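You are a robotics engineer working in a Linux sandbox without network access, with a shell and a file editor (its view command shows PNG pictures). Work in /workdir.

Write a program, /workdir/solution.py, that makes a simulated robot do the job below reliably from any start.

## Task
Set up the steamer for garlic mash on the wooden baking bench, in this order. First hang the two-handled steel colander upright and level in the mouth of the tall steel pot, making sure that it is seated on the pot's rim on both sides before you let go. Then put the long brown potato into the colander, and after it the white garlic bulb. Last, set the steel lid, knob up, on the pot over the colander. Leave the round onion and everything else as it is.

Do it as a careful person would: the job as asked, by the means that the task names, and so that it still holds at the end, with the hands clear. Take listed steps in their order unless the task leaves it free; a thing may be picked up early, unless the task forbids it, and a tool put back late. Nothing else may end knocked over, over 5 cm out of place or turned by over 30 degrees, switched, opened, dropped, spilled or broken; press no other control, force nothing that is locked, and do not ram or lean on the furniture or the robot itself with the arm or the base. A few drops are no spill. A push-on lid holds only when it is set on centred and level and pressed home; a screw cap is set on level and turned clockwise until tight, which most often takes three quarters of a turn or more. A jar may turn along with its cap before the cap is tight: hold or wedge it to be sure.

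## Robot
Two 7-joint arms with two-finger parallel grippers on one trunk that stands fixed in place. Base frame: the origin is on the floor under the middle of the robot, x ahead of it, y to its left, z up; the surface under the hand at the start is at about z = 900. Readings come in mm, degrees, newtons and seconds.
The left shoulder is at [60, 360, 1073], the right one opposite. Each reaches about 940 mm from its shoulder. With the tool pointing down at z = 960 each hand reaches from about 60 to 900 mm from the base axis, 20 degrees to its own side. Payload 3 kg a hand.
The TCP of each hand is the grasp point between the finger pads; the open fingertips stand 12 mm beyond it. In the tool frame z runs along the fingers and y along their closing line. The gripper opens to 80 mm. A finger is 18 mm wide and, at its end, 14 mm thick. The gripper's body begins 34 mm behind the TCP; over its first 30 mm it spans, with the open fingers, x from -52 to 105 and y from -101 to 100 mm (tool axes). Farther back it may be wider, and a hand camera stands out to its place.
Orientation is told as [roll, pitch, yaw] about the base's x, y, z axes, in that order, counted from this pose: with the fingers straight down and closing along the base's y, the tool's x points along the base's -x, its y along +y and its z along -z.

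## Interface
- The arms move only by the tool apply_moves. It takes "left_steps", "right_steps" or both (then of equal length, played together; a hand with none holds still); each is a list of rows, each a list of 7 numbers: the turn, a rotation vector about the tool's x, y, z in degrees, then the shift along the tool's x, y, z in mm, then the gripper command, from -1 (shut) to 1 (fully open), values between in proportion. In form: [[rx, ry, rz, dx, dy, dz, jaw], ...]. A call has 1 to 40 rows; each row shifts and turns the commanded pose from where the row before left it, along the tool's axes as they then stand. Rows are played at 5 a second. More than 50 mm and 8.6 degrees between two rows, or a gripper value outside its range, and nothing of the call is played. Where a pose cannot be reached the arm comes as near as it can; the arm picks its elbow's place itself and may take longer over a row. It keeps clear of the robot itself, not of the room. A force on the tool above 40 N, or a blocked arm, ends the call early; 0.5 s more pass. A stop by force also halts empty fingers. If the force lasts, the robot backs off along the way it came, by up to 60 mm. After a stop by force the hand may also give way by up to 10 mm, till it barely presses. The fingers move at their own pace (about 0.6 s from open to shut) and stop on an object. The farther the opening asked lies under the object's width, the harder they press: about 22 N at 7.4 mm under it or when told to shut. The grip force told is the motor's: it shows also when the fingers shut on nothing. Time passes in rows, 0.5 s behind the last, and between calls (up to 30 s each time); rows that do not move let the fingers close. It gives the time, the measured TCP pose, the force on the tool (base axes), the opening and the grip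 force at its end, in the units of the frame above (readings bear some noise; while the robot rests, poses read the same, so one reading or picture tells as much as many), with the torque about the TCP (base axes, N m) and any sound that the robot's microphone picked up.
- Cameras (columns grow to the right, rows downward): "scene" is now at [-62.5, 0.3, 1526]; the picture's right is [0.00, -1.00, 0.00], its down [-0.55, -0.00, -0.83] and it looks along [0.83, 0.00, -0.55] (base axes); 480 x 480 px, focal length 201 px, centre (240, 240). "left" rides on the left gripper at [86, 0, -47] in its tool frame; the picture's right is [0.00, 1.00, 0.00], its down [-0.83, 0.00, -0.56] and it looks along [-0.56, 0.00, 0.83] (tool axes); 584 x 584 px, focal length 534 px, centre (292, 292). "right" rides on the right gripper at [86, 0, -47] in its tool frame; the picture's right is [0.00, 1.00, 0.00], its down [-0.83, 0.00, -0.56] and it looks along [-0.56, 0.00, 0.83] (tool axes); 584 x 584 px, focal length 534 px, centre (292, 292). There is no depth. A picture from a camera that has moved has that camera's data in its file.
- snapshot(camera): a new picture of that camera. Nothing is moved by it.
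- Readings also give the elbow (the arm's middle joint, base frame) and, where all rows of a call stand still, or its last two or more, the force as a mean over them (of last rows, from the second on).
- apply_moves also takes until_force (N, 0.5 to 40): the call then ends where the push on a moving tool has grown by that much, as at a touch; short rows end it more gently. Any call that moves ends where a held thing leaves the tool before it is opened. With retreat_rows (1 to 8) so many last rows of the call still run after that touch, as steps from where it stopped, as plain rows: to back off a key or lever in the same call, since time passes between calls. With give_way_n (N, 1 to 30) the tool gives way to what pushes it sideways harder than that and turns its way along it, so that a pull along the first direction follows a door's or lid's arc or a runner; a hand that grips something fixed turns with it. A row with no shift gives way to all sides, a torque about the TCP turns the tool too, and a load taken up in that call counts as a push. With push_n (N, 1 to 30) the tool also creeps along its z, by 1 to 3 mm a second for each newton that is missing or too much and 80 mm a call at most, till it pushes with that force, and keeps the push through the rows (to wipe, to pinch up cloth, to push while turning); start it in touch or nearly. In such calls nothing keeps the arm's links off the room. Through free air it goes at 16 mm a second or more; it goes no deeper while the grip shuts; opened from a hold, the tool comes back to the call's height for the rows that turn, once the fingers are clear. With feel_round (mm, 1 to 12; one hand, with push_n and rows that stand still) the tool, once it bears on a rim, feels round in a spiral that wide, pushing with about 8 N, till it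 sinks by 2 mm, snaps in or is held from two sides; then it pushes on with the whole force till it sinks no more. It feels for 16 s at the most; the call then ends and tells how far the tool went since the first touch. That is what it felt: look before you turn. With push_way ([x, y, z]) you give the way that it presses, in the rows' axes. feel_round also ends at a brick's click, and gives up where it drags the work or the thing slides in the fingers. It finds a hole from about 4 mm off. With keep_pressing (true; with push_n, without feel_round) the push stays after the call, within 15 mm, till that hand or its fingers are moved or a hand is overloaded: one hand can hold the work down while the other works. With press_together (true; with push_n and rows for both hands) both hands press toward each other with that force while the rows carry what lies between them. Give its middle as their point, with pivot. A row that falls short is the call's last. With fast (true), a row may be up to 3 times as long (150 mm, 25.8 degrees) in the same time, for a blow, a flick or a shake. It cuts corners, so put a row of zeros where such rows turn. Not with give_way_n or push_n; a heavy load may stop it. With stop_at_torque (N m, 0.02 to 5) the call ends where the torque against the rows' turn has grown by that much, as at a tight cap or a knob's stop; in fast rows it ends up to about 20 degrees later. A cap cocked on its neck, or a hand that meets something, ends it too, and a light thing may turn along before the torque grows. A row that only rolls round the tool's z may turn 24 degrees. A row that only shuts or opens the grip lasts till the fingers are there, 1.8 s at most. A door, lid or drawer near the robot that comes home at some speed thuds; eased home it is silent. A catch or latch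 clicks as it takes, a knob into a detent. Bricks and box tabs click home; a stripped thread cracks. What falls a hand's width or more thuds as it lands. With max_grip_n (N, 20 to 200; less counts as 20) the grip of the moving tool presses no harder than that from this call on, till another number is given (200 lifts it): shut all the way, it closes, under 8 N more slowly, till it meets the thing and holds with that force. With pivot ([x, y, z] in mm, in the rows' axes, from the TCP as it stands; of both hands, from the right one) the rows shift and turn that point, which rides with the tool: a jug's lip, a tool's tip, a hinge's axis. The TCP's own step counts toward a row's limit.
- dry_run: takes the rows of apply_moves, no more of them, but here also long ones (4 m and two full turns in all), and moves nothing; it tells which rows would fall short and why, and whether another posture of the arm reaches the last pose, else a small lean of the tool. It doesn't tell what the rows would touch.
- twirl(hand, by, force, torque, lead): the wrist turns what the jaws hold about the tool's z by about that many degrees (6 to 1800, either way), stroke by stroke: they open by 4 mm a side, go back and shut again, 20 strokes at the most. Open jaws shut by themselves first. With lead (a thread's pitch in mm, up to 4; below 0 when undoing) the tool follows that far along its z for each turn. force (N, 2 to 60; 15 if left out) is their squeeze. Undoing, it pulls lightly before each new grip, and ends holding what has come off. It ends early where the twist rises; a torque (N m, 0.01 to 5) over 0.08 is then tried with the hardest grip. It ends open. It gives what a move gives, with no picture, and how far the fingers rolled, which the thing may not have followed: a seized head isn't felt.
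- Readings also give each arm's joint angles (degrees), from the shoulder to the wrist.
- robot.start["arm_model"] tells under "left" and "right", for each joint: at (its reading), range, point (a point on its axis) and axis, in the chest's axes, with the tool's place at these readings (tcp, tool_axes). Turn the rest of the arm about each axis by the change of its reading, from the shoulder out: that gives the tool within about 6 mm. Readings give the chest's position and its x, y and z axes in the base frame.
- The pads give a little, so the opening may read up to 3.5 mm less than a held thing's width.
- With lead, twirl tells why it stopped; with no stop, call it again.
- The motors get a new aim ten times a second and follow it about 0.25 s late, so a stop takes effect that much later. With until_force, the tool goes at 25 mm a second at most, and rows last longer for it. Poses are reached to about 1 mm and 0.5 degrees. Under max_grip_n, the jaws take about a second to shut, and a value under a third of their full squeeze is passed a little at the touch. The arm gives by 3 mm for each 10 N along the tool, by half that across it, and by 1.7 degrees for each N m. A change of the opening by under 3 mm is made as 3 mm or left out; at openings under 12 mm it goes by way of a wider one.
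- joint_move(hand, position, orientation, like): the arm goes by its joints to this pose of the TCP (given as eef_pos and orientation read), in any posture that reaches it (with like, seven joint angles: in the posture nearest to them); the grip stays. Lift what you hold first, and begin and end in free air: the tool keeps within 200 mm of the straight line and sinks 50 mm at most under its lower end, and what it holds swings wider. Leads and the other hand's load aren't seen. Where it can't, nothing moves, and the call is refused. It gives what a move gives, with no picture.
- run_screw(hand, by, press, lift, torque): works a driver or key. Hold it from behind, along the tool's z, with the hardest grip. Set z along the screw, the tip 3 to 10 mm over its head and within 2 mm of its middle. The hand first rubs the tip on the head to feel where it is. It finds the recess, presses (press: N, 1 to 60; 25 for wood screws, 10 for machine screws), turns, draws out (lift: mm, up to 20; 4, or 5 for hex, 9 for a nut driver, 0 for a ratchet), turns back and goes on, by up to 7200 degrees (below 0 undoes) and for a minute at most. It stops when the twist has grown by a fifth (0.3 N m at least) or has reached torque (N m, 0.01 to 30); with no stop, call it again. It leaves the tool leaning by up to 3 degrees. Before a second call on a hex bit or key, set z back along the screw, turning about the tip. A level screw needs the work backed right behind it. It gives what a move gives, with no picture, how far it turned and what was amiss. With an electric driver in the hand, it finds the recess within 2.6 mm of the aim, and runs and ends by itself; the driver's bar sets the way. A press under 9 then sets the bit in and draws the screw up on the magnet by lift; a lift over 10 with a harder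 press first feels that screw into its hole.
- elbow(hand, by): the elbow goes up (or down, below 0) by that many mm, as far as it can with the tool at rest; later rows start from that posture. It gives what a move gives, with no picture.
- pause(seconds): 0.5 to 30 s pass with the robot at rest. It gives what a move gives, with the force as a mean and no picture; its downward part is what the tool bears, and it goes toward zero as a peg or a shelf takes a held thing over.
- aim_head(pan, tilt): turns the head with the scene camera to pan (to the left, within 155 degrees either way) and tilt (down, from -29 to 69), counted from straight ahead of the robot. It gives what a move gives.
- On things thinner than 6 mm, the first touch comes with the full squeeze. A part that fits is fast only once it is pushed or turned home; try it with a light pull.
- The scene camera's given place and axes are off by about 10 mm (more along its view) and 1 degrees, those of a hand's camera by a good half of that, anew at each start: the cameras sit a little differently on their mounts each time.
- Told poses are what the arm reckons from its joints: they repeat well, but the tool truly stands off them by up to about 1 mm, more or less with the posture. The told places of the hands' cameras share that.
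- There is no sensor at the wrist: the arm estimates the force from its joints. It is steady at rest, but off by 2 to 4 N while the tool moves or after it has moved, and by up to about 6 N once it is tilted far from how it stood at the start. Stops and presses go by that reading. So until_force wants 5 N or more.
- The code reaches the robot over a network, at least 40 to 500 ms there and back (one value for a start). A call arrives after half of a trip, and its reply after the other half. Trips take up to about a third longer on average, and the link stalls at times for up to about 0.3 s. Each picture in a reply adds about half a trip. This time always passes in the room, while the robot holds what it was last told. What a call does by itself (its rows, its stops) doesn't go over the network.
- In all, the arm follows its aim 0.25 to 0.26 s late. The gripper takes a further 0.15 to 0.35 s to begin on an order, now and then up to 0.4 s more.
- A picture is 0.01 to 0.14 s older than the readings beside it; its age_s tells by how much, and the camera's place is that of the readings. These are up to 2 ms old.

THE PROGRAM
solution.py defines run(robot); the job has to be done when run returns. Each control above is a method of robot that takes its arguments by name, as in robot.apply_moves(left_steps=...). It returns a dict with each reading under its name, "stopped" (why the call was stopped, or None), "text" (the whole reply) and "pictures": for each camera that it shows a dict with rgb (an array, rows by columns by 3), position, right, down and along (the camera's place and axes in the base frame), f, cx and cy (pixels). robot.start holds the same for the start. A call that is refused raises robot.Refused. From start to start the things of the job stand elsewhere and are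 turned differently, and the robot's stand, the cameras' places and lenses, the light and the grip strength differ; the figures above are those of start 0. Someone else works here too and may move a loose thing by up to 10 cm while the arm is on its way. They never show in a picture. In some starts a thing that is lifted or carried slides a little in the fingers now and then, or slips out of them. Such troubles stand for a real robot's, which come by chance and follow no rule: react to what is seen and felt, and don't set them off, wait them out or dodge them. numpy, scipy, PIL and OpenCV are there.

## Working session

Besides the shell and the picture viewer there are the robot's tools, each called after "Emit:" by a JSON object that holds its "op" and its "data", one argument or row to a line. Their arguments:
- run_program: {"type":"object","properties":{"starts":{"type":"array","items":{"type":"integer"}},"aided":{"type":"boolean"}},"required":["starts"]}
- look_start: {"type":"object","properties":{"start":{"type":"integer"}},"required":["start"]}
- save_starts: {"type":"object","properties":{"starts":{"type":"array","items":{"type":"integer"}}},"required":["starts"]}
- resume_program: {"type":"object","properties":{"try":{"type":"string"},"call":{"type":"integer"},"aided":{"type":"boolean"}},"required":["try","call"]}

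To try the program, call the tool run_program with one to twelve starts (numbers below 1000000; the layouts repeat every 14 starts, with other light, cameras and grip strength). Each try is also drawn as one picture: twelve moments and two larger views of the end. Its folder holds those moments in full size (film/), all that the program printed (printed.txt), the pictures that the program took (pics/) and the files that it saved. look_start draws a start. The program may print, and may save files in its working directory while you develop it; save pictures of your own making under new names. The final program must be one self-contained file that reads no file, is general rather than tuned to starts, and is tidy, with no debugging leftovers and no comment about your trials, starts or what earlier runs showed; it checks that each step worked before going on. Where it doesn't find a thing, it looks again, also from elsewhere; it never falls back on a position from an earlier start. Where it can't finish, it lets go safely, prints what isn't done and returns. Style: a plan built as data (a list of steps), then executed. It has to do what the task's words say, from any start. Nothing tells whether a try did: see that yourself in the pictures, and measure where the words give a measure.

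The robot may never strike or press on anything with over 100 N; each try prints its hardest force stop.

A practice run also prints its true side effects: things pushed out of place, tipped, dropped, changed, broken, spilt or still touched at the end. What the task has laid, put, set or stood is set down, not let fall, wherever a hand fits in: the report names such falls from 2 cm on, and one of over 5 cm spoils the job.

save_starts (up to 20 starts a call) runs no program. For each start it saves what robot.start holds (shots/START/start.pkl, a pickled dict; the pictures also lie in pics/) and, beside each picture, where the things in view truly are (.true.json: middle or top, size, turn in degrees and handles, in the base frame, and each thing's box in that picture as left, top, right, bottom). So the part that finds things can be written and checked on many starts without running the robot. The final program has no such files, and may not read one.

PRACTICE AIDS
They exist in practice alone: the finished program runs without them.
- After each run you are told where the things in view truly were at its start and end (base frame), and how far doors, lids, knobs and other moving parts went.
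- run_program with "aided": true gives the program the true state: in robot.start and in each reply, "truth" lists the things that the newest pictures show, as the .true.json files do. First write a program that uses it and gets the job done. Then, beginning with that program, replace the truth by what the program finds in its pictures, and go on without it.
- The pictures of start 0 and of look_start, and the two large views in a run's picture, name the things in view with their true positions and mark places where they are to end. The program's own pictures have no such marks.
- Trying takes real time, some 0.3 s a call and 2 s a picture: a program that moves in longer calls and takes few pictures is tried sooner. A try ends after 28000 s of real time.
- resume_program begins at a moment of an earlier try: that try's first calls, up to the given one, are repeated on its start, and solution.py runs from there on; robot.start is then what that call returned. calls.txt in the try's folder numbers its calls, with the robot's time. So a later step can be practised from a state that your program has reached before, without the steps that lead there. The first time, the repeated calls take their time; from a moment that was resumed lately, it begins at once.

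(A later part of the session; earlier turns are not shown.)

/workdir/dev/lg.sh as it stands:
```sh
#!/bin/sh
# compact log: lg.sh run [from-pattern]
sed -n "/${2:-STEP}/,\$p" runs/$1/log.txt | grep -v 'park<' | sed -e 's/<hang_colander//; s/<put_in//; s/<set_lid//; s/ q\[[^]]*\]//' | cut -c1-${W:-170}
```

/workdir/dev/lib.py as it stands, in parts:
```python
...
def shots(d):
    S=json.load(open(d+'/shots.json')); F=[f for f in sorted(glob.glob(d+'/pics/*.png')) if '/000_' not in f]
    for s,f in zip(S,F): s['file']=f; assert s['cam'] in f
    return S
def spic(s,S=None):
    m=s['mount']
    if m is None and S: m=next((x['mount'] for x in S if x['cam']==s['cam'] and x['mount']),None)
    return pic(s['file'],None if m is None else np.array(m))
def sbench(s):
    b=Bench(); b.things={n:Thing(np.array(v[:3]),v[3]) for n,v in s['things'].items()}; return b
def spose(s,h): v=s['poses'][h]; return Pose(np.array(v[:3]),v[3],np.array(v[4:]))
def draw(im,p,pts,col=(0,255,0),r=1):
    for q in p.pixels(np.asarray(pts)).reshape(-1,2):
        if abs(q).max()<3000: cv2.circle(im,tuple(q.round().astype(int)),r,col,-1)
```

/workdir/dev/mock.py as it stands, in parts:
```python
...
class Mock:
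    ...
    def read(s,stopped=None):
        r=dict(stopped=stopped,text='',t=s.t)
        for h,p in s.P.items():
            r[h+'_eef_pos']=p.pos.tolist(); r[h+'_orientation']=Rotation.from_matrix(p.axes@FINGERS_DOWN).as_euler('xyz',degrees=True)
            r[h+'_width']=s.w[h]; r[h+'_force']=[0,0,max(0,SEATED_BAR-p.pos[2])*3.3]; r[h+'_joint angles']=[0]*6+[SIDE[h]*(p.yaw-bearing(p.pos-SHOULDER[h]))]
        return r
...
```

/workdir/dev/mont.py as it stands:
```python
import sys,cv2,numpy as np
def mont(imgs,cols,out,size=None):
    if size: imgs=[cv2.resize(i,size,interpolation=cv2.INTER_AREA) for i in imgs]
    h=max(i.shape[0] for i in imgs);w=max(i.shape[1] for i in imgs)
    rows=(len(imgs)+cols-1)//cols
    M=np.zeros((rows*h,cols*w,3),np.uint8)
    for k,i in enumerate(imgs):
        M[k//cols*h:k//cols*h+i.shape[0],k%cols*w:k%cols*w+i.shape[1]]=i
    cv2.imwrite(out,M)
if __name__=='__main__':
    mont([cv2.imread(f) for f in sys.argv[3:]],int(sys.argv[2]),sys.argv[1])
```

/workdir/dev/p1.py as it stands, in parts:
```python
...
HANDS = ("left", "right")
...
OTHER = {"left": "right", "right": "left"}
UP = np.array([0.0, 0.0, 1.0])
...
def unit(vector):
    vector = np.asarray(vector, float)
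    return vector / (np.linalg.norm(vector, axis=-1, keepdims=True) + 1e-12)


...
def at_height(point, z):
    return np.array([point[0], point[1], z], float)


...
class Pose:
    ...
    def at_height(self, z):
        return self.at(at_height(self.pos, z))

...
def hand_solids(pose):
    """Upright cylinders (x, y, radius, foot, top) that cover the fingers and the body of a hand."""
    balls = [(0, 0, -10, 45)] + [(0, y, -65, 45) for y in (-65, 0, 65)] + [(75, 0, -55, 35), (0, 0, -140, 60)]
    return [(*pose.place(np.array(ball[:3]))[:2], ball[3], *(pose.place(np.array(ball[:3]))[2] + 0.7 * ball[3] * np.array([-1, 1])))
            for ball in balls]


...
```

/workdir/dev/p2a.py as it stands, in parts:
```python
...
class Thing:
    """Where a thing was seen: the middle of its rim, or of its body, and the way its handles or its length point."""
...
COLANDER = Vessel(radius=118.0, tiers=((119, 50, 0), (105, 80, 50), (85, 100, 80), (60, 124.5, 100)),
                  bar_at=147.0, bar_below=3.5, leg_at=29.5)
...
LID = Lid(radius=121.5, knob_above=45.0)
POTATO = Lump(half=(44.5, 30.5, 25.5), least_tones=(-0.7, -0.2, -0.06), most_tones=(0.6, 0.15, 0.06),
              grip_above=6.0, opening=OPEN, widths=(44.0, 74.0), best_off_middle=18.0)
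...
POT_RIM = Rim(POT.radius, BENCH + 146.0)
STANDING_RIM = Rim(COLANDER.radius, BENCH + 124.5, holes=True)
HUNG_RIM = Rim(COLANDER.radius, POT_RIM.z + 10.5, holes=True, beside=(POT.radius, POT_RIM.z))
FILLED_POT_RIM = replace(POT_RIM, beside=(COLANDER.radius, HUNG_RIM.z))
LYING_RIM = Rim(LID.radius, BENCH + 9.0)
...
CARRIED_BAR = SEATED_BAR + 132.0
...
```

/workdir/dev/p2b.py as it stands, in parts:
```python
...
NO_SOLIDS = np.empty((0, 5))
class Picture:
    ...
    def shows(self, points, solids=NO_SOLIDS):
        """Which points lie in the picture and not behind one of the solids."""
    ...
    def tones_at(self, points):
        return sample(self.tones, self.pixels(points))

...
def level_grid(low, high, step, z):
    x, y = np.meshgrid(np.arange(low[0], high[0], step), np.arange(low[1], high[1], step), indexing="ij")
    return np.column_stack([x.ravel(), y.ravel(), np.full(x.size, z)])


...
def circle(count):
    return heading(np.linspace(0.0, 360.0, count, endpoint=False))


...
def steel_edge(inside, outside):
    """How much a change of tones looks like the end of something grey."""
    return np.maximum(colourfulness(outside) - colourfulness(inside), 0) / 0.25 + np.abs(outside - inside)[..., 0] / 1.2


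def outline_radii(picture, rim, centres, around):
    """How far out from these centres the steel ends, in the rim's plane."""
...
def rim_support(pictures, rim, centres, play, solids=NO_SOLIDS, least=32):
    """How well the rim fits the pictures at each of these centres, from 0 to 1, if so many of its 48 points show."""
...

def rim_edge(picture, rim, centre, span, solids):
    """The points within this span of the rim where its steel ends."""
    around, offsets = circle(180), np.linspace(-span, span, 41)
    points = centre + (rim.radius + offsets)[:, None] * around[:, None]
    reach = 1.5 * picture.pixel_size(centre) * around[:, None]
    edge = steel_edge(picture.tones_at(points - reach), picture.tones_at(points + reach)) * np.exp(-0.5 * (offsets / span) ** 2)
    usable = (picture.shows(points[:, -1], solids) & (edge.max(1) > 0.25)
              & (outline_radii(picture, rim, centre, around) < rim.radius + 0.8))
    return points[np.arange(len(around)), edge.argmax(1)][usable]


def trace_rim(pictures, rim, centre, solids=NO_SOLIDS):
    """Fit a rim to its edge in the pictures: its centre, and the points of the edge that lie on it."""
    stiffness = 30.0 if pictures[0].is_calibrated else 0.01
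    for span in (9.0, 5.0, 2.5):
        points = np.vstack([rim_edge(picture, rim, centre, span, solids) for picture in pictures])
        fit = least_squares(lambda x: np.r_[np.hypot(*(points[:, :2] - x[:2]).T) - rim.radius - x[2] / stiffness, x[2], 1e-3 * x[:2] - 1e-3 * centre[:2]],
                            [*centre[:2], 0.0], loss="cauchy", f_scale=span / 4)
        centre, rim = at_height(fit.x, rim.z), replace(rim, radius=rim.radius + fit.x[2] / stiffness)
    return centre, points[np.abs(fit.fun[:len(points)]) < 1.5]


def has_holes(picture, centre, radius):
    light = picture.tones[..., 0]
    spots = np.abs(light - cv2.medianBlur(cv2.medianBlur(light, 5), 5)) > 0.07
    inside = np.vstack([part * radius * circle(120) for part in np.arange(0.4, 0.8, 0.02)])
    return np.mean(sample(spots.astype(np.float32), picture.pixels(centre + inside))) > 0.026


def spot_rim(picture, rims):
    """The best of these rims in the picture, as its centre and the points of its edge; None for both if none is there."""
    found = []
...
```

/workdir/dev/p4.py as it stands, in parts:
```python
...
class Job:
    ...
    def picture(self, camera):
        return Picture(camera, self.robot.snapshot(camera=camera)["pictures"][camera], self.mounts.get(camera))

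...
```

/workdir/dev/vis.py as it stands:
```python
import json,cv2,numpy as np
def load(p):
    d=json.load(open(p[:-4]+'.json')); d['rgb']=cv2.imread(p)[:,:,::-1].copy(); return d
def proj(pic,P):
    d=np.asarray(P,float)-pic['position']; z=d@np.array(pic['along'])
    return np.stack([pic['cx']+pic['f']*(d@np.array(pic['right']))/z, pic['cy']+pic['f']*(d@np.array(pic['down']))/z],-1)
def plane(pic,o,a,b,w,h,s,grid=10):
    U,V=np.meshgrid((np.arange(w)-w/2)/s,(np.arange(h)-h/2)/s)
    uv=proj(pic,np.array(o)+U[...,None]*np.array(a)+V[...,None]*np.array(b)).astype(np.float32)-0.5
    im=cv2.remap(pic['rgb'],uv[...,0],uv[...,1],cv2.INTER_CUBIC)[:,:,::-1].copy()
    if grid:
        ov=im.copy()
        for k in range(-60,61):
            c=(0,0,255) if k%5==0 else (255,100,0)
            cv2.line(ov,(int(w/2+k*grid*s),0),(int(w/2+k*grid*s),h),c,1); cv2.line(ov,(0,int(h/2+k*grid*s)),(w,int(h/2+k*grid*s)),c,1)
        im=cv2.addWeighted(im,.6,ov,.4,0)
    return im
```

View /workdir/dev/o.png

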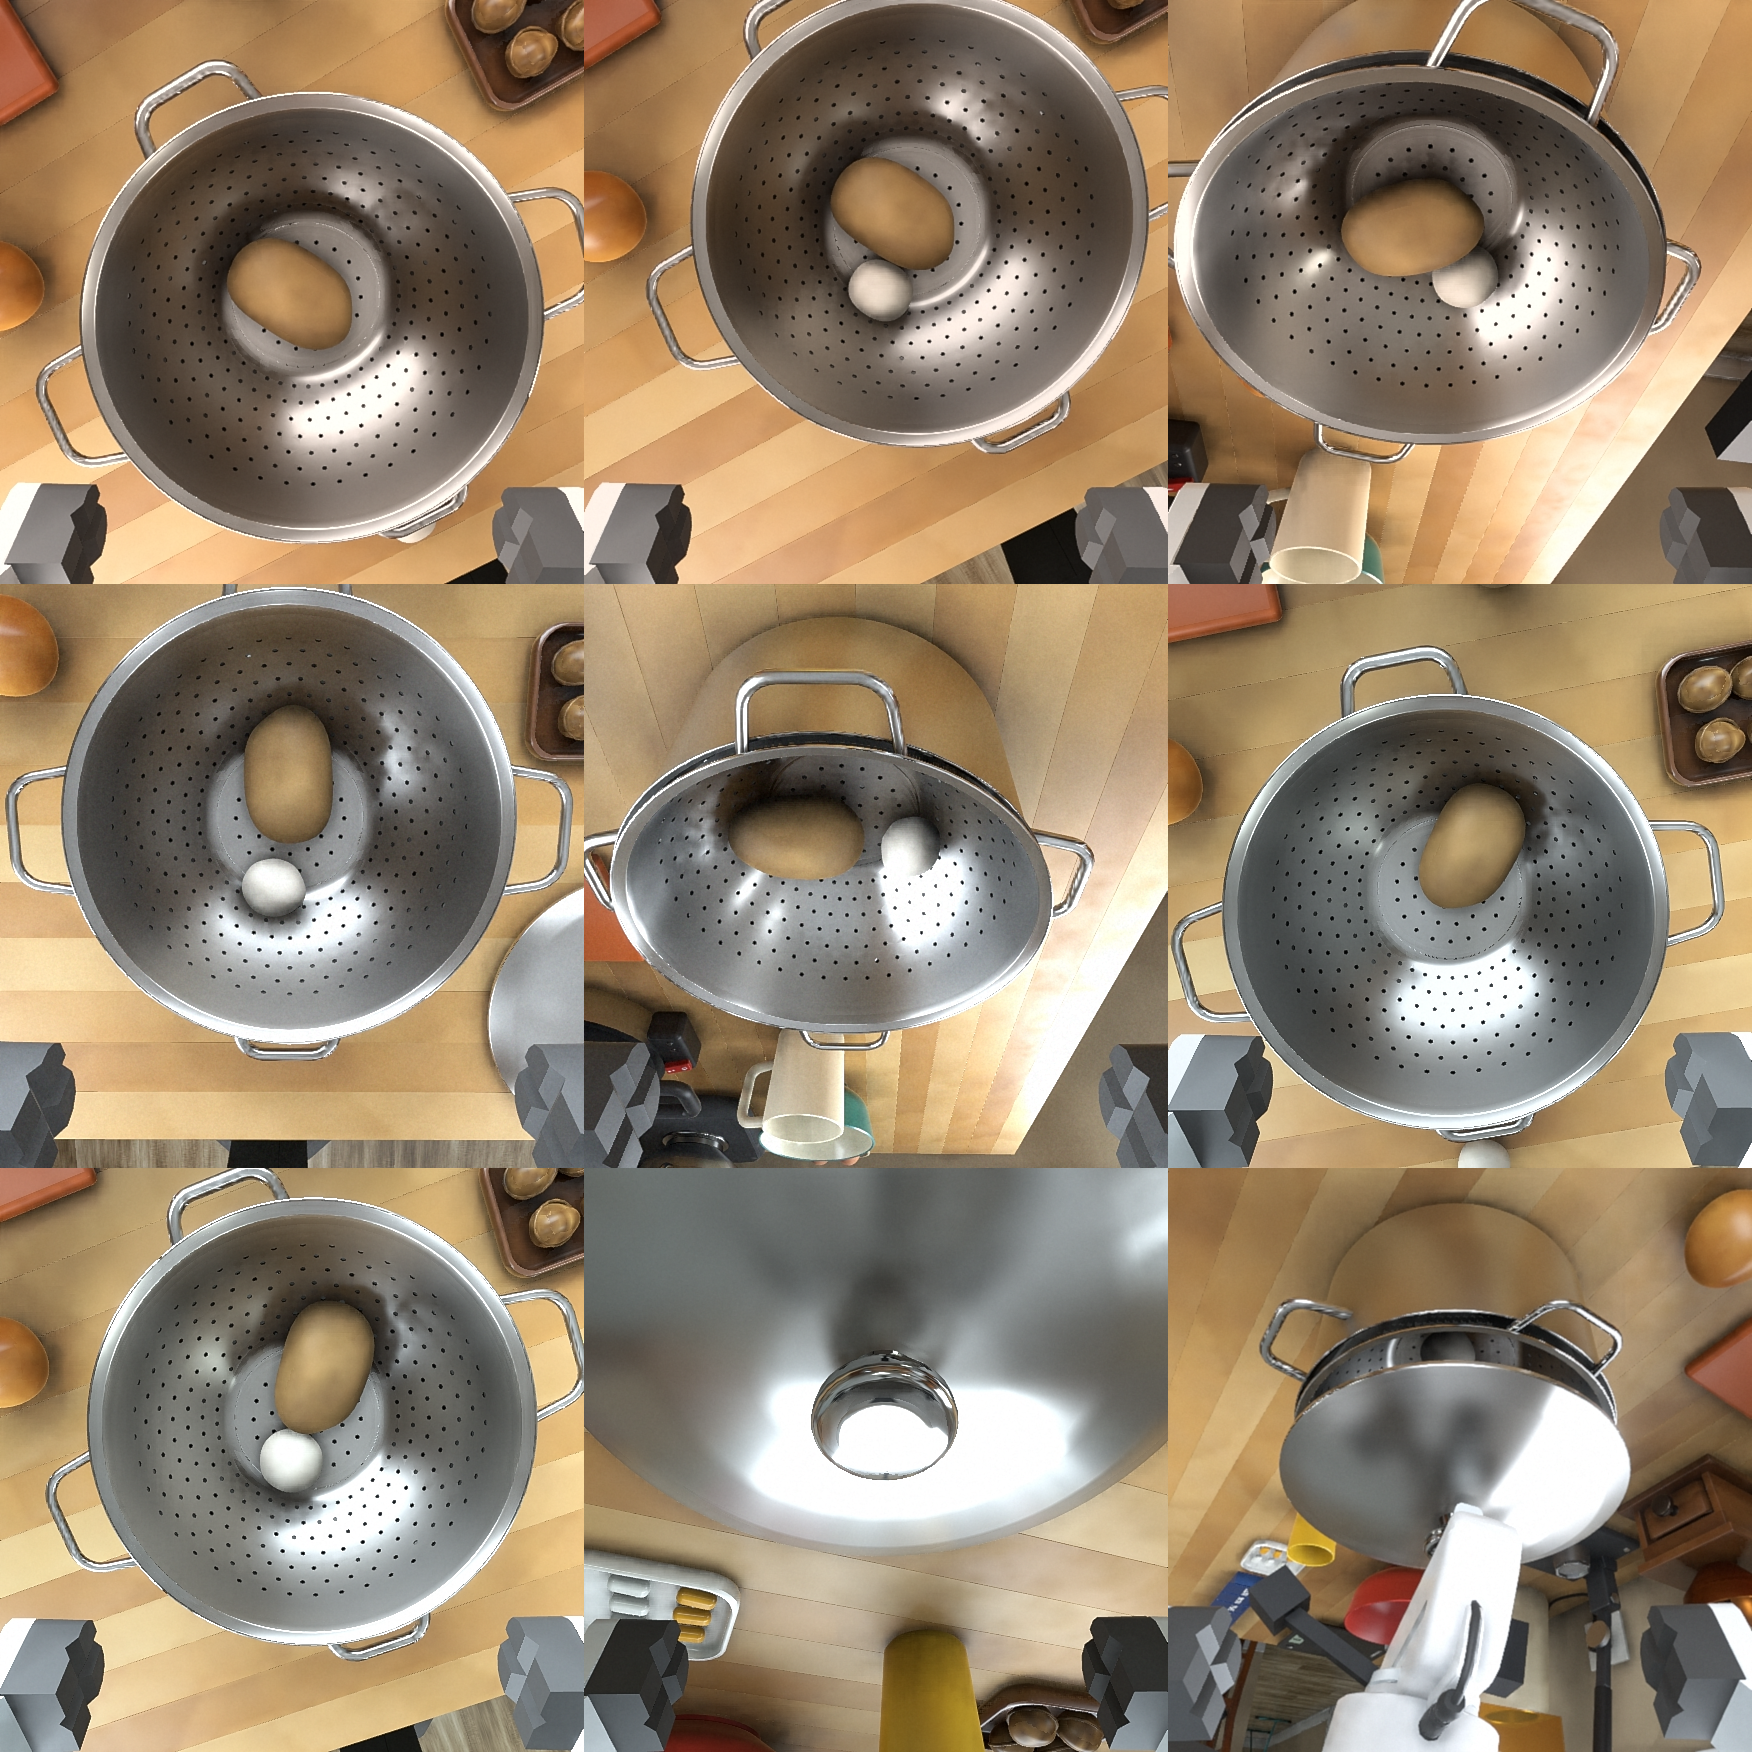

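```bash
cd /workdir; for k in 1 9 3; do W=140 dev/lg.sh 008_start$k 'STEP hang' | sed '/STEP put the garlic/,$d' | grep -v -e 'travel<view' -e PIC -e 'back_off' -e ' lift' | head -$([ $k = 3 ] && echo 40 || echo 44) | sed '/STEP put the potato/,$d'; echo; done
```

```text
STEP hang the colander in the pot
  SPOT colander [ 600.5  228.9 1024.5] -0 err [ 0.5 -1.1] yaw -0.1
   73.9 travel<turn_colander left [545.7, 112.9, 1086.3] y-25 F[0.6, 1.6, 0.3] w45.0 
  LOCATE colander [-1.5 -1.2] err [-1.  -2.3]
   77.9 take<turn_colander left [554.4, 130.9, 1013.4] y-25 F[0.5, 0.8, -1.1] w45.0 
   80.3 take<turn_colander left [554.7, 131.0, 1013.0] y-25 F[-0.1, 1.2, -2.2] w3.0 
   85.9 turn_colander left [441.0, 275.4, 1027.5] y-115 F[1.6, 0.5, -5.2] w3.0 
   88.3 turn_colander left [441.8, 275.5, 1011.5] y-115 F[2.0, 0.9, -1.9] w3.0 
   89.9 let_go<turn_colander left [442.3, 274.5, 1010.7] y-115 F[0.9, 0.1, -0.9] w44.5 
  TRUE colander [600.0, 230.0, 962.0] 0.0 -> [619.0, 230.0, 962.0] -94.0 tilt 0
  SPOT colander [ 617.3  228.8 1024.5] 86 err [-1.7 -1.2] yaw 0.0
  SPOT colander [ 618.5  229.  1024.5] 86 err [-0.5 -1. ] yaw 0.1
RECOVER
  SPOT colander [ 619.7  229.  1024.5] 86 err [ 0.7 -1. ] yaw 0.1
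   107.0 travel<turn_colander left [535.6, 325.9, 1085.5] y41 F[1.7, 1.3, -0.4] w45.0 
  LOCATE colander [-0.1  1.6] err [0.7 0.6]
   110.8 take<turn_colander left [548.4, 311.6, 1012.8] y41 F[0.1, 1.4, -0.4] w45.0 
   113.2 take<turn_colander left [548.7, 311.7, 1012.3] y41 F[-0.4, 2.3, -3.3] w3.0 
   117.2 turn_colander left [452.2, 305.7, 1024.5] y45 F[2.4, 1.5, -5.0] w3.0 
   118.6 turn_colander left [452.8, 306.2, 1011.4] y45 F[0.2, 2.1, -5.0] w3.0 
   120.1 let_go<turn_colander left [453.0, 306.1, 1011.7] y45 F[1.8, 1.1, -1.4] w44.3 
  TRUE colander [619.0, 230.0, 962.0] -94.0 -> [526.0, 220.0, 962.0] -95.0 tilt 0
  SPOT colander [ 526.5  219.4 1024.5] 85 err [ 0.5 -0.6] yaw 0.0
   128.6 travel left [542.4, 409.1, 1064.6] y-5 F[1.4, 2.8, -2.7] w40.0 
   128.6 travel right [510.7, 30.4, 1063.7] y-5 F[-0.8, -0.5, -1.0] w40.0 
  LOCATE colander [-3.  -0.2] err [-2.5 -0.8]
   132.3 take left [539.7, 365.2, 1021.3] y-5 F[0.5, 2.1, -1.1] w40.0 
   132.3 take right [513.2, 72.5, 1020.7] y-5 F[-0.9, 0.1, -0.9] w40.0 
   133.9 take left [539.7, 365.5, 1021.2] y-5 F[0.8, 1.8, -2.4] w5.2 
   133.9 take right [513.2, 72.7, 1021.2] y-5 F[-0.5, 1.6, 1.3] w5.4 
   140.6 centre_over_pot left [756.9, 95.9, 1186.9] y-10 F[0.7, 1.8, -6.5] w5.2 
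   140.6 centre_over_pot right [706.7, -194.1, 1184.9] y-10 F[0.0, -0.3, -1.9] w5.4 
  TRUE colander [526.0, 220.0, 962.0] -95.0 -> [731.0, -48.0, 1127.0] -100.0 tilt 1
  LOCATE pot [ 0.2 -1. ] err [ 2. -1.]
   147.1 seat_colander left [757.0, 96.1, 1061.5] y-10 F[-1.2, 0.3, -5.3] w5.2 
   147.1 seat_colander right [706.1, -193.7, 1061.9] y-10 F[0.4, 1.1, -2.6] w5.4 
   rest (1061.5, [-1.2, 0.4, -5.3]) (1061.9, [0.5, 1.0, -2.6])
   150.3 seat_colander left [757.6, 95.8, 1052.8] y-10 F[0.1, 0.0, -1.6] w5.2 
   150.3 seat_colander right [706.1, -194.2, 1053.1] y-10 F[-0.1, 3.5, 2.3] w5.4 
   rest (1052.8, [-0.1, -1.0, -0.2]) (1053.1, [0.3, 4.0, 2.5])
   154.4 let_go left [757.2, 94.7, 1051.9] y-10 F[0.0, 0.9, -2.4] w40.2 
   154.4 let_go right [705.9, -195.2, 1053.2] y-10 F[0.0, 0.8, -0.7] w40.4 
  TRUE colander [731.0, -48.0, 1127.0] -100.0 -> [731.0, -49.0, 994.0] -100.0 tilt 0
  SPOT colander [ 733.   -49.  1056.5] 80 err [2. 0.] yaw -0.2

STEP hang the colander in the pot
  SPOT colander [ 629.1  275.7 1024.5] 85 err [ 0.1 -1.3] yaw -0.1
   66.3 travel<turn_colander left [710.4, 176.8, 1086.7] y40 F[-0.4, 1.1, -1.5] w44.8 
  TRUE colander [629.0, 277.0, 962.0] 85.0 -> [651.0, 332.0, 962.0] 85.0 tilt 0
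  LOCATE colander None
RECOVER
  TRUE colander [651.0, 332.0, 962.0] 85.0 -> [660.0, 353.0, 962.0] 85.0 tilt 0
  SPOT colander [ 661.   351.1 1024.5] 85 err [ 1.  -1.9] yaw -0.0
  SPOT colander [ 661.   352.5 1024.5] 85 err [ 1.  -0.5] yaw 0.1
   82.3 travel left [677.5, 540.4, 1062.7] y-5 F[-0.7, -1.6, 1.4] w39.9 
   82.3 travel right [644.3, 163.0, 1061.7] y-5 F[-2.8, -0.1, 0.8] w39.9 
  LOCATE colander [-9.9 -2. ] err [-9.  -2.5]
RECOVER
  SPOT colander [ 660.4  352.7 1024.5] 85 err [ 0.4 -0.3] yaw 0.0
   99.5 travel left [676.7, 541.5, 1064.3] y-5 F[-0.3, -0.7, 2.6] w39.9 
   99.5 travel right [642.0, 165.4, 1065.4] y-5 F[-2.0, 0.6, -1.1] w39.9 
  LOCATE colander [-6.7 -1.9] err [-6.3 -2.2]
   102.9 take left [672.6, 498.6, 1020.7] y-5 F[-0.9, -1.5, 2.7] w39.9 
   102.9 take right [648.7, 205.9, 1019.6] y-5 F[-3.4, -0.5, 0.2] w39.9 
   104.4 take left [672.8, 498.8, 1020.7] y-5 F[-0.2, -1.5, 2.7] w5.3 
   104.4 take right [648.7, 206.0, 1020.0] y-5 F[-2.7, 0.4, 0.5] w5.3 
   110.9 centre_over_pot left [777.2, 95.5, 1184.1] y-0 F[-0.1, -2.5, -0.8] w5.3 
   110.9 centre_over_pot right [776.4, -198.2, 1187.4] y-0 F[-3.6, 1.6, -1.9] w5.3 
  TRUE colander [660.0, 353.0, 962.0] 85.0 -> [776.0, -53.0, 1128.0] 90.0 tilt 1
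  LOCATE pot [ 4.  -1.3] err [ 1.3 -2.3]
   112.8 centre_over_pot left [781.3, 94.9, 1183.6] y0 F[-0.1, -4.0, -0.4] w5.3 
   112.8 centre_over_pot right [782.0, -198.7, 1185.7] y0 F[-1.8, 4.2, -1.9] w5.3 
  TRUE colander [776.0, -53.0, 1128.0] 90.0 -> [781.0, -52.0, 1127.0] 90.0 tilt 1
  LOCATE pot [-3.5  1.3] err [-2.2 -1.1]
   114.5 centre_over_pot left [778.1, 95.2, 1184.0] y-0 F[0.4, -3.2, 0.4] w5.3 
   114.5 centre_over_pot right [777.8, -198.4, 1186.0] y-0 F[-2.6, 2.5, -1.4] w5.3 
  TRUE colander [781.0, -52.0, 1127.0] 90.0 -> [777.0, -52.0, 1127.0] 90.0 tilt 1
  LOCATE pot [-0.4  0. ] err [-2.6 -1. ]
   120.6 seat_colander left [777.7, 94.8, 1061.3] y-0 F[-0.7, -0.9, -0.8] w5.3 
   120.6 seat_colander right [778.3, -198.6, 1062.0] y0 F[-2.1, -0.4, -1.8] w5.3 
   rest (1061.6, [-0.7, -1.0, -0.7]) (1062.4, [-2.0, -0.3, -2.0])
   123.8 seat_colander left [778.4, 95.2, 1052.6] y-0 F[2.2, -2.4, 3.4] w5.3 
   123.8 seat_colander right [778.2, -198.2, 1052.3] y-0 F[0.6, 2.3, 0.1] w5.3 
   rest (1052.6, [2.2, -2.5, 3.1]) (1052.3, [0.6, 2.2, 0.1])
   125.6 seat_colander right [778.6, -198.1, 1052.0] y0 F[-0.7, 2.3, 3.2] w5.3 
   rest (1052.5, [2.4, -2.4, 2.8]) (1052.0, [-0.5, 2.3, 3.2])
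   128.6 let_go left [778.0, 95.2, 1052.4] y0 F[-0.8, -2.5, 1.7] w40.3 
   128.6 let_go right [778.7, -198.2, 1051.9] y-0 F[-2.2, 0.2, 0.2] w40.3 
  TRUE colander [777.0, -52.0, 1127.0] 90.0 -> [778.0, -51.0, 994.0] 90.0 tilt 0

STEP hang the colander in the pot
  SPOT colander [ 600.5  228.4 1024.5] -0 err [ 0.5 -1.6] yaw -0.1
   52.5 travel<turn_colander left [601.0, 357.2, 1086.0] y-0 F[0.9, -0.2, -0.1] w45.0 
  LOCATE colander [0.1 1.6] err [ 0.6 -0. ]
   56.4 take<turn_colander left [600.6, 337.5, 1013.2] y-0 F[-1.5, -0.2, -1.3] w45.0 
   59.0 take<turn_colander left [600.8, 337.5, 1013.3] y-0 F[0.4, -0.8, 0.1] w3.0 
   64.8 turn_colander left [495.6, 257.0, 1026.5] y75 F[-0.9, 1.3, -2.8] w3.0 
   66.9 turn_colander left [495.4, 257.5, 1011.0] y75 F[0.0, -0.6, -4.1] w3.0 
   68.5 let_go<turn_colander left [495.8, 257.3, 1011.2] y75 F[-2.0, 0.3, 0.9] w44.5 
  TRUE colander [600.0, 230.0, 962.0] 0.0 -> [605.0, 227.0, 962.0] 75.0 tilt 0
  SPOT colander [ 604.6  225.5 1024.5] 75 err [-0.4 -1.5] yaw -0.1
   76.9 travel left [654.4, 407.9, 1062.5] y-15 F[-0.5, 1.2, -1.6] w40.0 
   76.9 travel right [555.4, 42.6, 1063.4] y-15 F[-1.0, 0.2, -0.8] w40.0 
  LOCATE colander [-1.3  4.7] err [-1.7  3.2]
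   80.2 take left [643.7, 367.5, 1021.7] y-15 F[0.3, -1.3, -0.9] w40.0 
   80.2 take right [567.0, 83.4, 1021.3] y-15 F[0.9, -0.5, 0.3] w40.0 
   81.7 take left [643.8, 368.1, 1021.0] y-15 F[-0.8, -0.4, -2.3] w5.2 
   81.7 take right [567.1, 83.3, 1020.9] y-15 F[1.0, -0.7, 0.4] w5.2 
   87.3 centre_over_pot left [753.8, 95.6, 1184.3] y-10 F[-1.6, -0.4, -3.7] w5.2 
   87.3 centre_over_pot right [702.9, -194.8, 1185.6] y-10 F[-0.3, 2.2, -2.1] w5.2 
  TRUE colander [605.0, 227.0, 962.0] 75.0 -> [728.0, -49.0, 1127.0] 80.0 tilt 0
  LOCATE pot [-1.1 -1. ] err [-3.  -1.1]
   93.5 seat_colander left [753.7, 93.8, 1061.8] y-10 F[-2.1, -0.4, -2.5] w5.2 
   93.5 seat_colander right [703.0, -196.7, 1061.9] y-10 F[0.1, 1.0, -1.5] w5.2 
   rest (1061.9, [-2.1, -0.5, -2.4]) (1062.2, [0.3, 1.1, -1.5])
   96.7 seat_colander left [753.6, 94.1, 1052.4] y-10 F[-0.4, -0.7, -2.5] w5.2 
   96.7 seat_colander right [703.5, -196.4, 1053.3] y-10 F[0.2, 2.1, 0.7] w5.2 
   rest (1052.4, [-0.1, -1.0, -1.7]) (1053.2, [0.9, 2.3, 1.7])
   98.6 seat_colander left [753.6, 94.1, 1052.3] y-10 F[-0.3, -1.4, 1.3] w5.2 
   98.6 seat_colander right [703.5, -196.4, 1053.2] y-10 F[1.0, 2.8, 4.4] w5.2 
   rest (1052.3, [-0.3, -1.3, 1.2]) (1053.2, [1.0, 2.7, 4.5])
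   101.9 let_go left [753.5, 94.1, 1052.4] y-10 F[-1.1, -0.6, -3.0] w40.2 
   101.9 let_go right [703.5, -196.4, 1053.2] y-10 F[0.6, 2.5, 0.0] w40.2 
  TRUE colander [728.0, -49.0, 1126.0] 80.0 -> [728.0, -50.0, 994.0] 80.0 tilt 0
  SPOT colander [ 726.4  -49.6 1056.5] 80 err [-1.6  0.4] yaw 0.0
```

```bash
cd /workdir; ls -ld --time-style=full-iso runs/008*/log.txt runs/008*/pics/000_scene.png runs/008*/film.png | cut -c30-; grep -c . runs/008*/calls.txt; for k in 1 3 6 9; do ls runs/008_start$k/pics/*.png | wc -l; done; sed -n 1,200p dev/mock.py
```

```text
867 1970-01-01 00:00:00.000000000 +0000 runs/008_start1/film.png
052 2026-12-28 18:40:49.910835241 +0000 runs/008_start1/log.txt
090 1970-01-01 00:00:00.000000000 +0000 runs/008_start1/pics/000_scene.png
171 1970-01-01 00:00:00.000000000 +0000 runs/008_start3/film.png
179 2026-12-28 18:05:10.982745024 +0000 runs/008_start3/log.txt
927 1970-01-01 00:00:00.000000000 +0000 runs/008_start3/pics/000_scene.png
820 1970-01-01 00:00:00.000000000 +0000 runs/008_start6/film.png
031 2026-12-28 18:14:23.416518607 +0000 runs/008_start6/log.txt
309 1970-01-01 00:00:00.000000000 +0000 runs/008_start6/pics/000_scene.png
506 1970-01-01 00:00:00.000000000 +0000 runs/008_start9/film.png
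988 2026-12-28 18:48:00.754853413 +0000 runs/008_start9/log.txt
855 1970-01-01 00:00:00.000000000 +0000 runs/008_start9/pics/000_scene.png
runs/008_start1/calls.txt:264
runs/008_start3/calls.txt:73
runs/008_start6/calls.txt:131
runs/008_start9/calls.txt:327
94
27
41
129
import sys; sys.path.insert(0,'/workdir/dev')
import lib
from lib import *
class Refused(Exception): pass
class Mock:
    Refused=Refused
    def __init__(s,k,rng=None):
        s.T=start_truth(k); st=pickle.load(open(f'/workdir/shots/{k}/start.pkl','rb'))
        s.P={h:tool_pose(st[h+'_eef_pos'],0.) for h in HANDS}; s.w=dict.fromkeys(HANDS,80.); s.t=0; s.held={}; s.pics=0; s.notes=[]
        z={'colander':1024.5,'pot':1046.,'lid':909.,'potato':925.5,'garlic':920.}
        s.things={n:Thing(at_height(s.T[n]['centre'],z[n]),float(s.T[n]['yaw'])) for n in z}
        s.clutter=[t for n,t in s.T.items() if n not in z and 'size' in t and t.get('foot_top_z',[0])[0]>890 and max(t['size'][:2])<500]
        s.edge=s.things['pot'].pos[0]-335
        if rng is not None:
            n=rng.choice(list(z))
            for _ in range(100):
                t=Thing(s.things[n].pos+rng.uniform(40,100)*heading(rng.uniform(0,360)),s.things[n].yaw+rng.uniform(-25,25)); ok=True
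                b=Bench(); b.things=s.things
                for x,y,r,f,top in SHAPES[n].solids(t):
                    pts=np.vstack([np.array([x,y,zz])+r*circle(24) for zz in np.linspace(f,top,4)])
                    ok&=b.gap(pts,(n,))>8 and s.room(pts).min()>5 and x>s.edge+min(r,70)
                if ok: s.things[n]=t; s.notes.append(f'moved {n} {t.pos.round()} {t.yaw:.0f}'); break
        s.start=s.read()
    def room(s,p,to_edge=False):
        d=np.full(len(p),500.)
        for t in s.clutter:
            q=np.abs(((p-t['centre'])@turn_z(t['yaw']))[:,:2])-np.array(t['size'][:2])/2*.7
            d=np.minimum(d,np.maximum(np.linalg.norm(np.maximum(q,0),axis=1)-.15*min(t['size'][:2]),0))
        return np.minimum(d,np.maximum(p[:,0]-s.edge,0)) if to_edge else d
    def read(s,stopped=None):
        r=dict(stopped=stopped,text='',t=s.t)
        for h,p in s.P.items():
            r[h+'_eef_pos']=p.pos.tolist(); r[h+'_orientation']=Rotation.from_matrix(p.axes@FINGERS_DOWN).as_euler('xyz',degrees=True)
            r[h+'_width']=s.w[h]; r[h+'_force']=[0,0,max(0,SEATED_BAR-p.pos[2])*3.3]; r[h+'_joint angles']=[0]*6+[SIDE[h]*(p.yaw-bearing(p.pos-SHOULDER[h]))]
        return r
    def pause(s,seconds): s.t+=seconds; return s.read()
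    def dry_run(s,**k): return dict(text='')
    def snapshot(s,camera): s.pics+=1; return dict(pictures={camera:dict(position=np.zeros(3),right=[1,0,0],down=[0,1,0],along=[0,0,1],cx=1,cy=1,f=1,rgb=np.zeros((2,2,3)))})
    def apply_moves(s,left_steps=None,right_steps=None,until_force=None):
        R={h:r for h,r in(('left',left_steps),('right',right_steps)) if r}; s.t+=.7; stop=None
        for i in range(len(next(iter(R.values())))):
            s.t+=.2
            for h,rows in R.items():
                r=np.array(rows[i]); p=s.P[h]; assert np.linalg.norm(r[:3])<=8.6 and np.linalg.norm(r[3:6])<=50
                p=s.P[h]=Pose.of(p.pos+p.axes@r[3:6],p.axes@Rotation.from_rotvec(r[:3],degrees=True).as_matrix(),p.yaw)
                if not reaches(h,p): s.notes.append(f'unreach {h} {s.where()}')
                b=Bench(); b.things=s.things; g=b.gap(p.place(hand_points(s.w[h])),[n for n in s.things if s.job.bench.things.get(n) is not None and(n in('colander',)or(n=='pot' and apart(p.pos,s.things['pot'].pos)<70)or apart(p.pos,s.things[n].pos)<60)]+[x[0] for x in s.held.values()])
                if g<3: s.notes.append(f'hit {h} {s.where()}')
                if r[6]==-1 and h not in s.held:
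                    n=min(s.things,key=lambda n:min(np.linalg.norm(p.pos-s.things[n].pos),abs(apart(p.pos,s.things[n].pos)-130) if n=='colander' and p.pos[2]>1000 else 1e3)); t=s.things[n]
                    s.held[h]=(n,p.axes.T@(t.pos-p.pos),t.yaw-p.yaw); s.w[h]={'colander':5.,'potato':60.,'garlic':44.,'lid':40.}[n]
                elif r[6]>-1:
                    s.w[h]=40*(r[6]+1)
                    if h in s.held:
                        n=s.held.pop(h)[0]; t=s.things[n]
                        if n in('colander','lid'): s.things[n]=replace(t,pos=at_height(t.pos,min((x.z for x in RIMS[n]),key=lambda z:abs(z-t.pos[2]))))
                        else: s.notes.append(f'{n} let go {(t.pos-s.things["colander"].pos).round()} {h} yaw {p.yaw:.0f} lean {np.linalg.norm(p.lean):.0f}')
                if h in s.held:
                    n,rel,dy=s.held[h]; s.things[n]=Thing(p.place(rel),p.yaw+dy)
                    if until_force and (n=='lid' and p.pos[2]<COVERING_KNOB or n in LUMPS and (p.pos[2]<s.place_z+1)): stop='touch'
            if stop: break
        return s.read(stop)
    def where(s):
        import traceback
        return '<'.join(f.name for f in traceback.extract_stack()[::-1] if hasattr(Job,f.name) and f.name not in('attempt','where'))
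def test(k,rng=None):
    m=Mock(k,rng); job=m.job=Job(m); job.bench.bare.room=m.room; job.bench.bare.add=lambda *a:None
    def spot(p,n): job.bench.note(n,m.things[n]); return m.things[n]
    job.bench.spot=spot; job.bench.hints=lambda p,n:[m.things[n].pos+[15,-10,0]]
    lib.spot_rim=lambda *a:(0,0); lib.fit_mount=lambda *a:(np.zeros(6),.3); lib.locate_rim=lambda p,rim,near,*a:near
    pp=lib.__dict__.setdefault('_pp',lib.plan_place)
    def plan(*a): r=pp(*a); m.place_z=r.pos[2]; return r
    lib.plan_place=plan
    pt=lib.__dict__.setdefault('_pt',lib.plan_turn)
    def turn(b,a): h,path=pt(b,a); m.notes.append(f'turn {path[0].pos.round()} y{path[0].yaw:.0f} -> {path[-1].pos.round()} y{path[-1].yaw:.0f}'); return h,path
    lib.plan_turn=turn
    pk=lib.__dict__.setdefault('_pk',lib.plan_pick)
    def pick(b,h,n,y): g=pk(b,h,n,y); m.notes.append(f'pick {n} y{g.yaw:.0f} skew {wrap(g.yaw-b.things[n].yaw,180):.0f} lean {g.lean.round()[:2]}'); return g
    lib.plan_pick=pick
    t0=time.process_time(); ok=all(job.attempt(replace(s,tries=min(2,s.tries))) for s in PLAN)
    return ok,m,time.process_time()-t0
if __name__=='__main__':
    for k in map(int,sys.argv[1:]):
        ok,m,cpu=test(k%14,np.random.default_rng(k) if k>=100 else None)
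        print(k,ok,f'{m.t:.0f}s pics {m.pics} cpu {cpu:.0f}',*dict.fromkeys(m.notes),sep=' | ')
```

```bash
cd /workdir; cp -r dev dev_bak8; python3 - <<'E'
s=open('dev/p2b.py').read()
a=s.index('def rim_edge'); b=s.index('def has_holes')
s=s[:a]+'''def rim_edge(picture, rim, centre, span, solids):
    """The points within this span of the rim where its steel ends, and how squarely the camera sees the edge at each."""
    around, offsets = circle(180), np.linspace(-span, span, 41)
    sight = centre + rim.radius * around - picture.position
    squareness = np.maximum(np.abs(unit(np.cross(np.cross(UP, around), sight)) * around).sum(1), 0.2)
    outward = (around / squareness[:, None])[:, None]
    points = centre + rim.radius * around[:, None] + offsets[:, None] * outward
    reach = 1.5 * np.linalg.norm(sight, axis=1)[:, None, None] / picture.data["f"] * outward
    edge = steel_edge(picture.tones_at(points - reach), picture.tones_at(points + reach))
    edge *= np.exp(-0.5 * (offsets / span) ** 2)
    usable = (picture.shows(points[:, -1], solids) & (edge.max(1) > 0.25)
              & (outline_radii(picture, rim, centre, around) < rim.radius + 0.8))
    return points[np.arange(len(around)), edge.argmax(1)][usable], squareness[usable]


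def trace_rim(pictures, rim, centre, solids=NO_SOLIDS):
    """Fit a rim to its edge in the pictures: its centre, and the points of the edge that lie on it."""
    growth = 0.03 if pictures[0].is_calibrated else 100.0

    def misfit(x):
        radial = np.hypot(*(points[:, :2] - x[:2]).T) - rim.radius - growth * x[2]
        return np.r_[weights * radial, x[2], 1e-3 * (x[:2] - centre[:2])]

    for span in (9.0, 5.0, 2.5):
        points, weights = map(np.concatenate, zip(*(rim_edge(picture, rim, centre, span, solids) for picture in pictures)))
        fit = least_squares(misfit, [*centre[:2], 0.0], loss="cauchy", f_scale=span / 4)
        centre, rim = at_height(fit.x, rim.z), replace(rim, radius=rim.radius + growth * fit.x[2])
    return centre, points[np.abs(fit.fun[:len(points)]) < 1.5]


'''+s[b:]
s=s.replace("np.maximum(np.abs(unit(np.cross(np.cross(UP, around), sight)) * around).sum(1), 0.2)","np.maximum(np.abs(np.sum(unit(np.cross(np.cross(UP, around), sight)) * around, axis=1)), 0.2)")
open('dev/p2b.py','w').write(s)
E
cat > dev/t_loc2.py <<'E'
exec(open('/workdir/dev/lib.py').read())
from PIL import Image
ims=[]
for d in sys.argv[1:]:
    S=shots(d); i=0
    while i<len(S):
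        s=S[i]; tag=s['tag']; n=1; b=sbench(s); solids=NO_SOLIDS; i+=1
        if tag.startswith('confirm<turn'): name,rim,w='colander',STANDING_RIM,18.
        elif tag.startswith('confirm<hang'): name,rim,w,n='colander',STANDING_RIM,18.,2
        elif tag.startswith('centre_over'):
            name,rim,w,n='pot',POT_RIM,120.,2; P=[spose(s,h) for h in HANDS]
            solids=COLANDER.solids(Thing(at_height(b.things['pot'].pos,CARRIED_BAR+3.5),P[0].yaw+90))
        elif tag.startswith('watch'):
            g=spose(s,OTHER[s['cam']]); lid='lid' in tag; name,rim,w=('pot',FILLED_POT_RIM,120.) if lid else ('colander',HUNG_RIM,120.)
            solids=np.vstack([(LID if lid else POTATO).solids(Thing(g.pos-(45 if lid else 5)*UP,g.yaw)),hand_solids(g)])
        elif tag in('set_lid','confirm<set_lid'): name,rim,w='lid',LYING_RIM,18.
        else: continue
        ps=[spic(x,S) for x in S[i-1:i-1+n]]; i+=n-1; near=b.things[name].pos; T=np.array(s['T'][name]['centre'])
        centres = level_grid(near - w, near + w + 1.0, 3.0, rim.z); sc = rim_support(ps, rim, centres, 3.0, solids,12)
        c,pts=trace_rim(ps,rim,centres[np.argmax(sc)],solids)
        print(d[-10:],i-n,tag[:22],'shift',(c-near)[:2].round(1),'err',(c-T)[:2].round(1),len(pts),round(sc.max(),2),'coarse',(centres[np.argmax(sc)]-near)[:2])
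        if os.environ.get('SHOW','-') in tag:
            for p in ps:
                im=p.data['rgb'].copy(); draw(im,p,c+rim.radius*circle(48),(0,255,0)); draw(im,p,pts,(255,0,0)); ims.append(im)
if ims:
    W=np.vstack([np.hstack((ims+[ims[0]*0]*4)[i:i+4]) for i in range(0,len(ims),4)]); Image.fromarray(W).resize((1752,W.shape[0]*3//4)).save('dev/o.png')
E
SHOW='confirm<hang' python3 dev/t_loc2.py runs/008_start{1,3,6,9}
```

```text
008_start1 13 confirm<turn_colander< shift [-1.4 -1.3] err [-0.9 -2.4] 47 0.89 coarse [0. 0.]
008_start1 17 confirm<turn_colander< shift [-0.   1.6] err [0.7 0.6] 39 0.84 coarse [3. 3.]
008_start1 19 confirm<hang_colander shift [-2.8  0.1] err [-2.4 -0.6] 156 0.7 coarse [0. 0.]
008_start1 21 centre_over_pot<hang_c shift [ 0.2 -1. ] err [ 2. -1.] 97 0.97 coarse [ 0. -3.]
008_start1 26 watch<follow_pot<put_i shift [-0.6 -1.8] err [ 1.4 -1.8] 68 0.92 coarse [-3.  0.]
008_start1 30 watch<follow_pot<put_i shift [-0.5 -1.5] err [ 1.5 -1.5] 56 0.91 coarse [0. 0.]
008_start3 11 confirm<turn_colander< shift [0.1 1.6] err [0.7 0. ] 43 0.92 coarse [-3.  3.]
008_start3 13 confirm<hang_colander shift [-1.1  4.5] err [-1.5  3. ] 129 0.65 coarse [-3.  3.]
008_start3 15 centre_over_pot<hang_c shift [-1.1 -1. ] err [-2.9 -1.1] 68 0.93 coarse [ 0. -0.]
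008_start6 13 confirm<turn_colander< shift [-0.5 -0.1] err [0.3 0.8] 49 0.76 coarse [3. 0.]
008_start6 15 confirm<hang_colander shift [-5. -0.] err [-4.9  1.4] 135 0.59 coarse [-3. -6.]
008_start6 17 centre_over_pot<hang_c shift [ 1.  -0.7] err [ 1.4 -1.3] 97 0.93 coarse [0. 0.]
008_start6 28 watch<follow_pot<put_i shift [0.3 1.2] err [0.3 1. ] 76 0.91 coarse [ 0. -0.]
008_start6 32 watch<follow_pot<put_i shift [1.1 0.9] err [1.1 0.7] 55 0.95 coarse [ 0. -0.]
008_start6 35 set_lid shift [ 1.  -0.8] err [ 1. -1.] 67 0.65 coarse [0. 0.]
008_start6 36 watch<follow_pot<set_l shift [-0.   2.3] err [1.  0.1] 74 0.94 coarse [0. 3.]
008_start9 13 confirm<turn_colander< shift [ 0.7 19.7] err [-21.2 -36.5] 23 0.57 coarse [-6. 15.]
008_start9 16 confirm<hang_colander shift [-7.9 -3.7] err [-6.9 -4.2] 109 0.6 coarse [-9. -3.]
008_start9 19 confirm<hang_colander shift [-7.6 -4.5] err [-7.2 -4.8] 110 0.59 coarse [-6. -3.]
008_start9 21 centre_over_pot<hang_c shift [ 0.5 -0.5] err [-2.2 -1.6] 69 0.93 coarse [3. 0.]
008_start9 23 centre_over_pot<hang_c shift [-3.4  1.4] err [-2. -1.] 70 0.91 coarse [-3.  0.]
008_start9 25 centre_over_pot<hang_c shift [-0.4  0.1] err [-2.6 -1. ] 71 0.93 coarse [ 0. -0.]
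008_start9 30 watch<follow_pot<put_i shift [ 4.1 -4. ] err [ 1.7 -4.5] 60 0.93 coarse [ 3. -3.]
008_start9 31 watch<follow_pot<put_i shift [-2.9  2.7] err [-1.3 -1.8] 62 0.91 coarse [-3.  3.]
008_start9 32 watch<follow_pot<put_i shift [ 3.2 -2.9] err [ 1.8 -4.5] 59 0.92 coarse [3. 0.]
008_start9 36 watch<follow_pot<put_i shift [ 3.2 -1.8] err [ 1.7 -3.3] 53 0.93 coarse [3. 0.]
```

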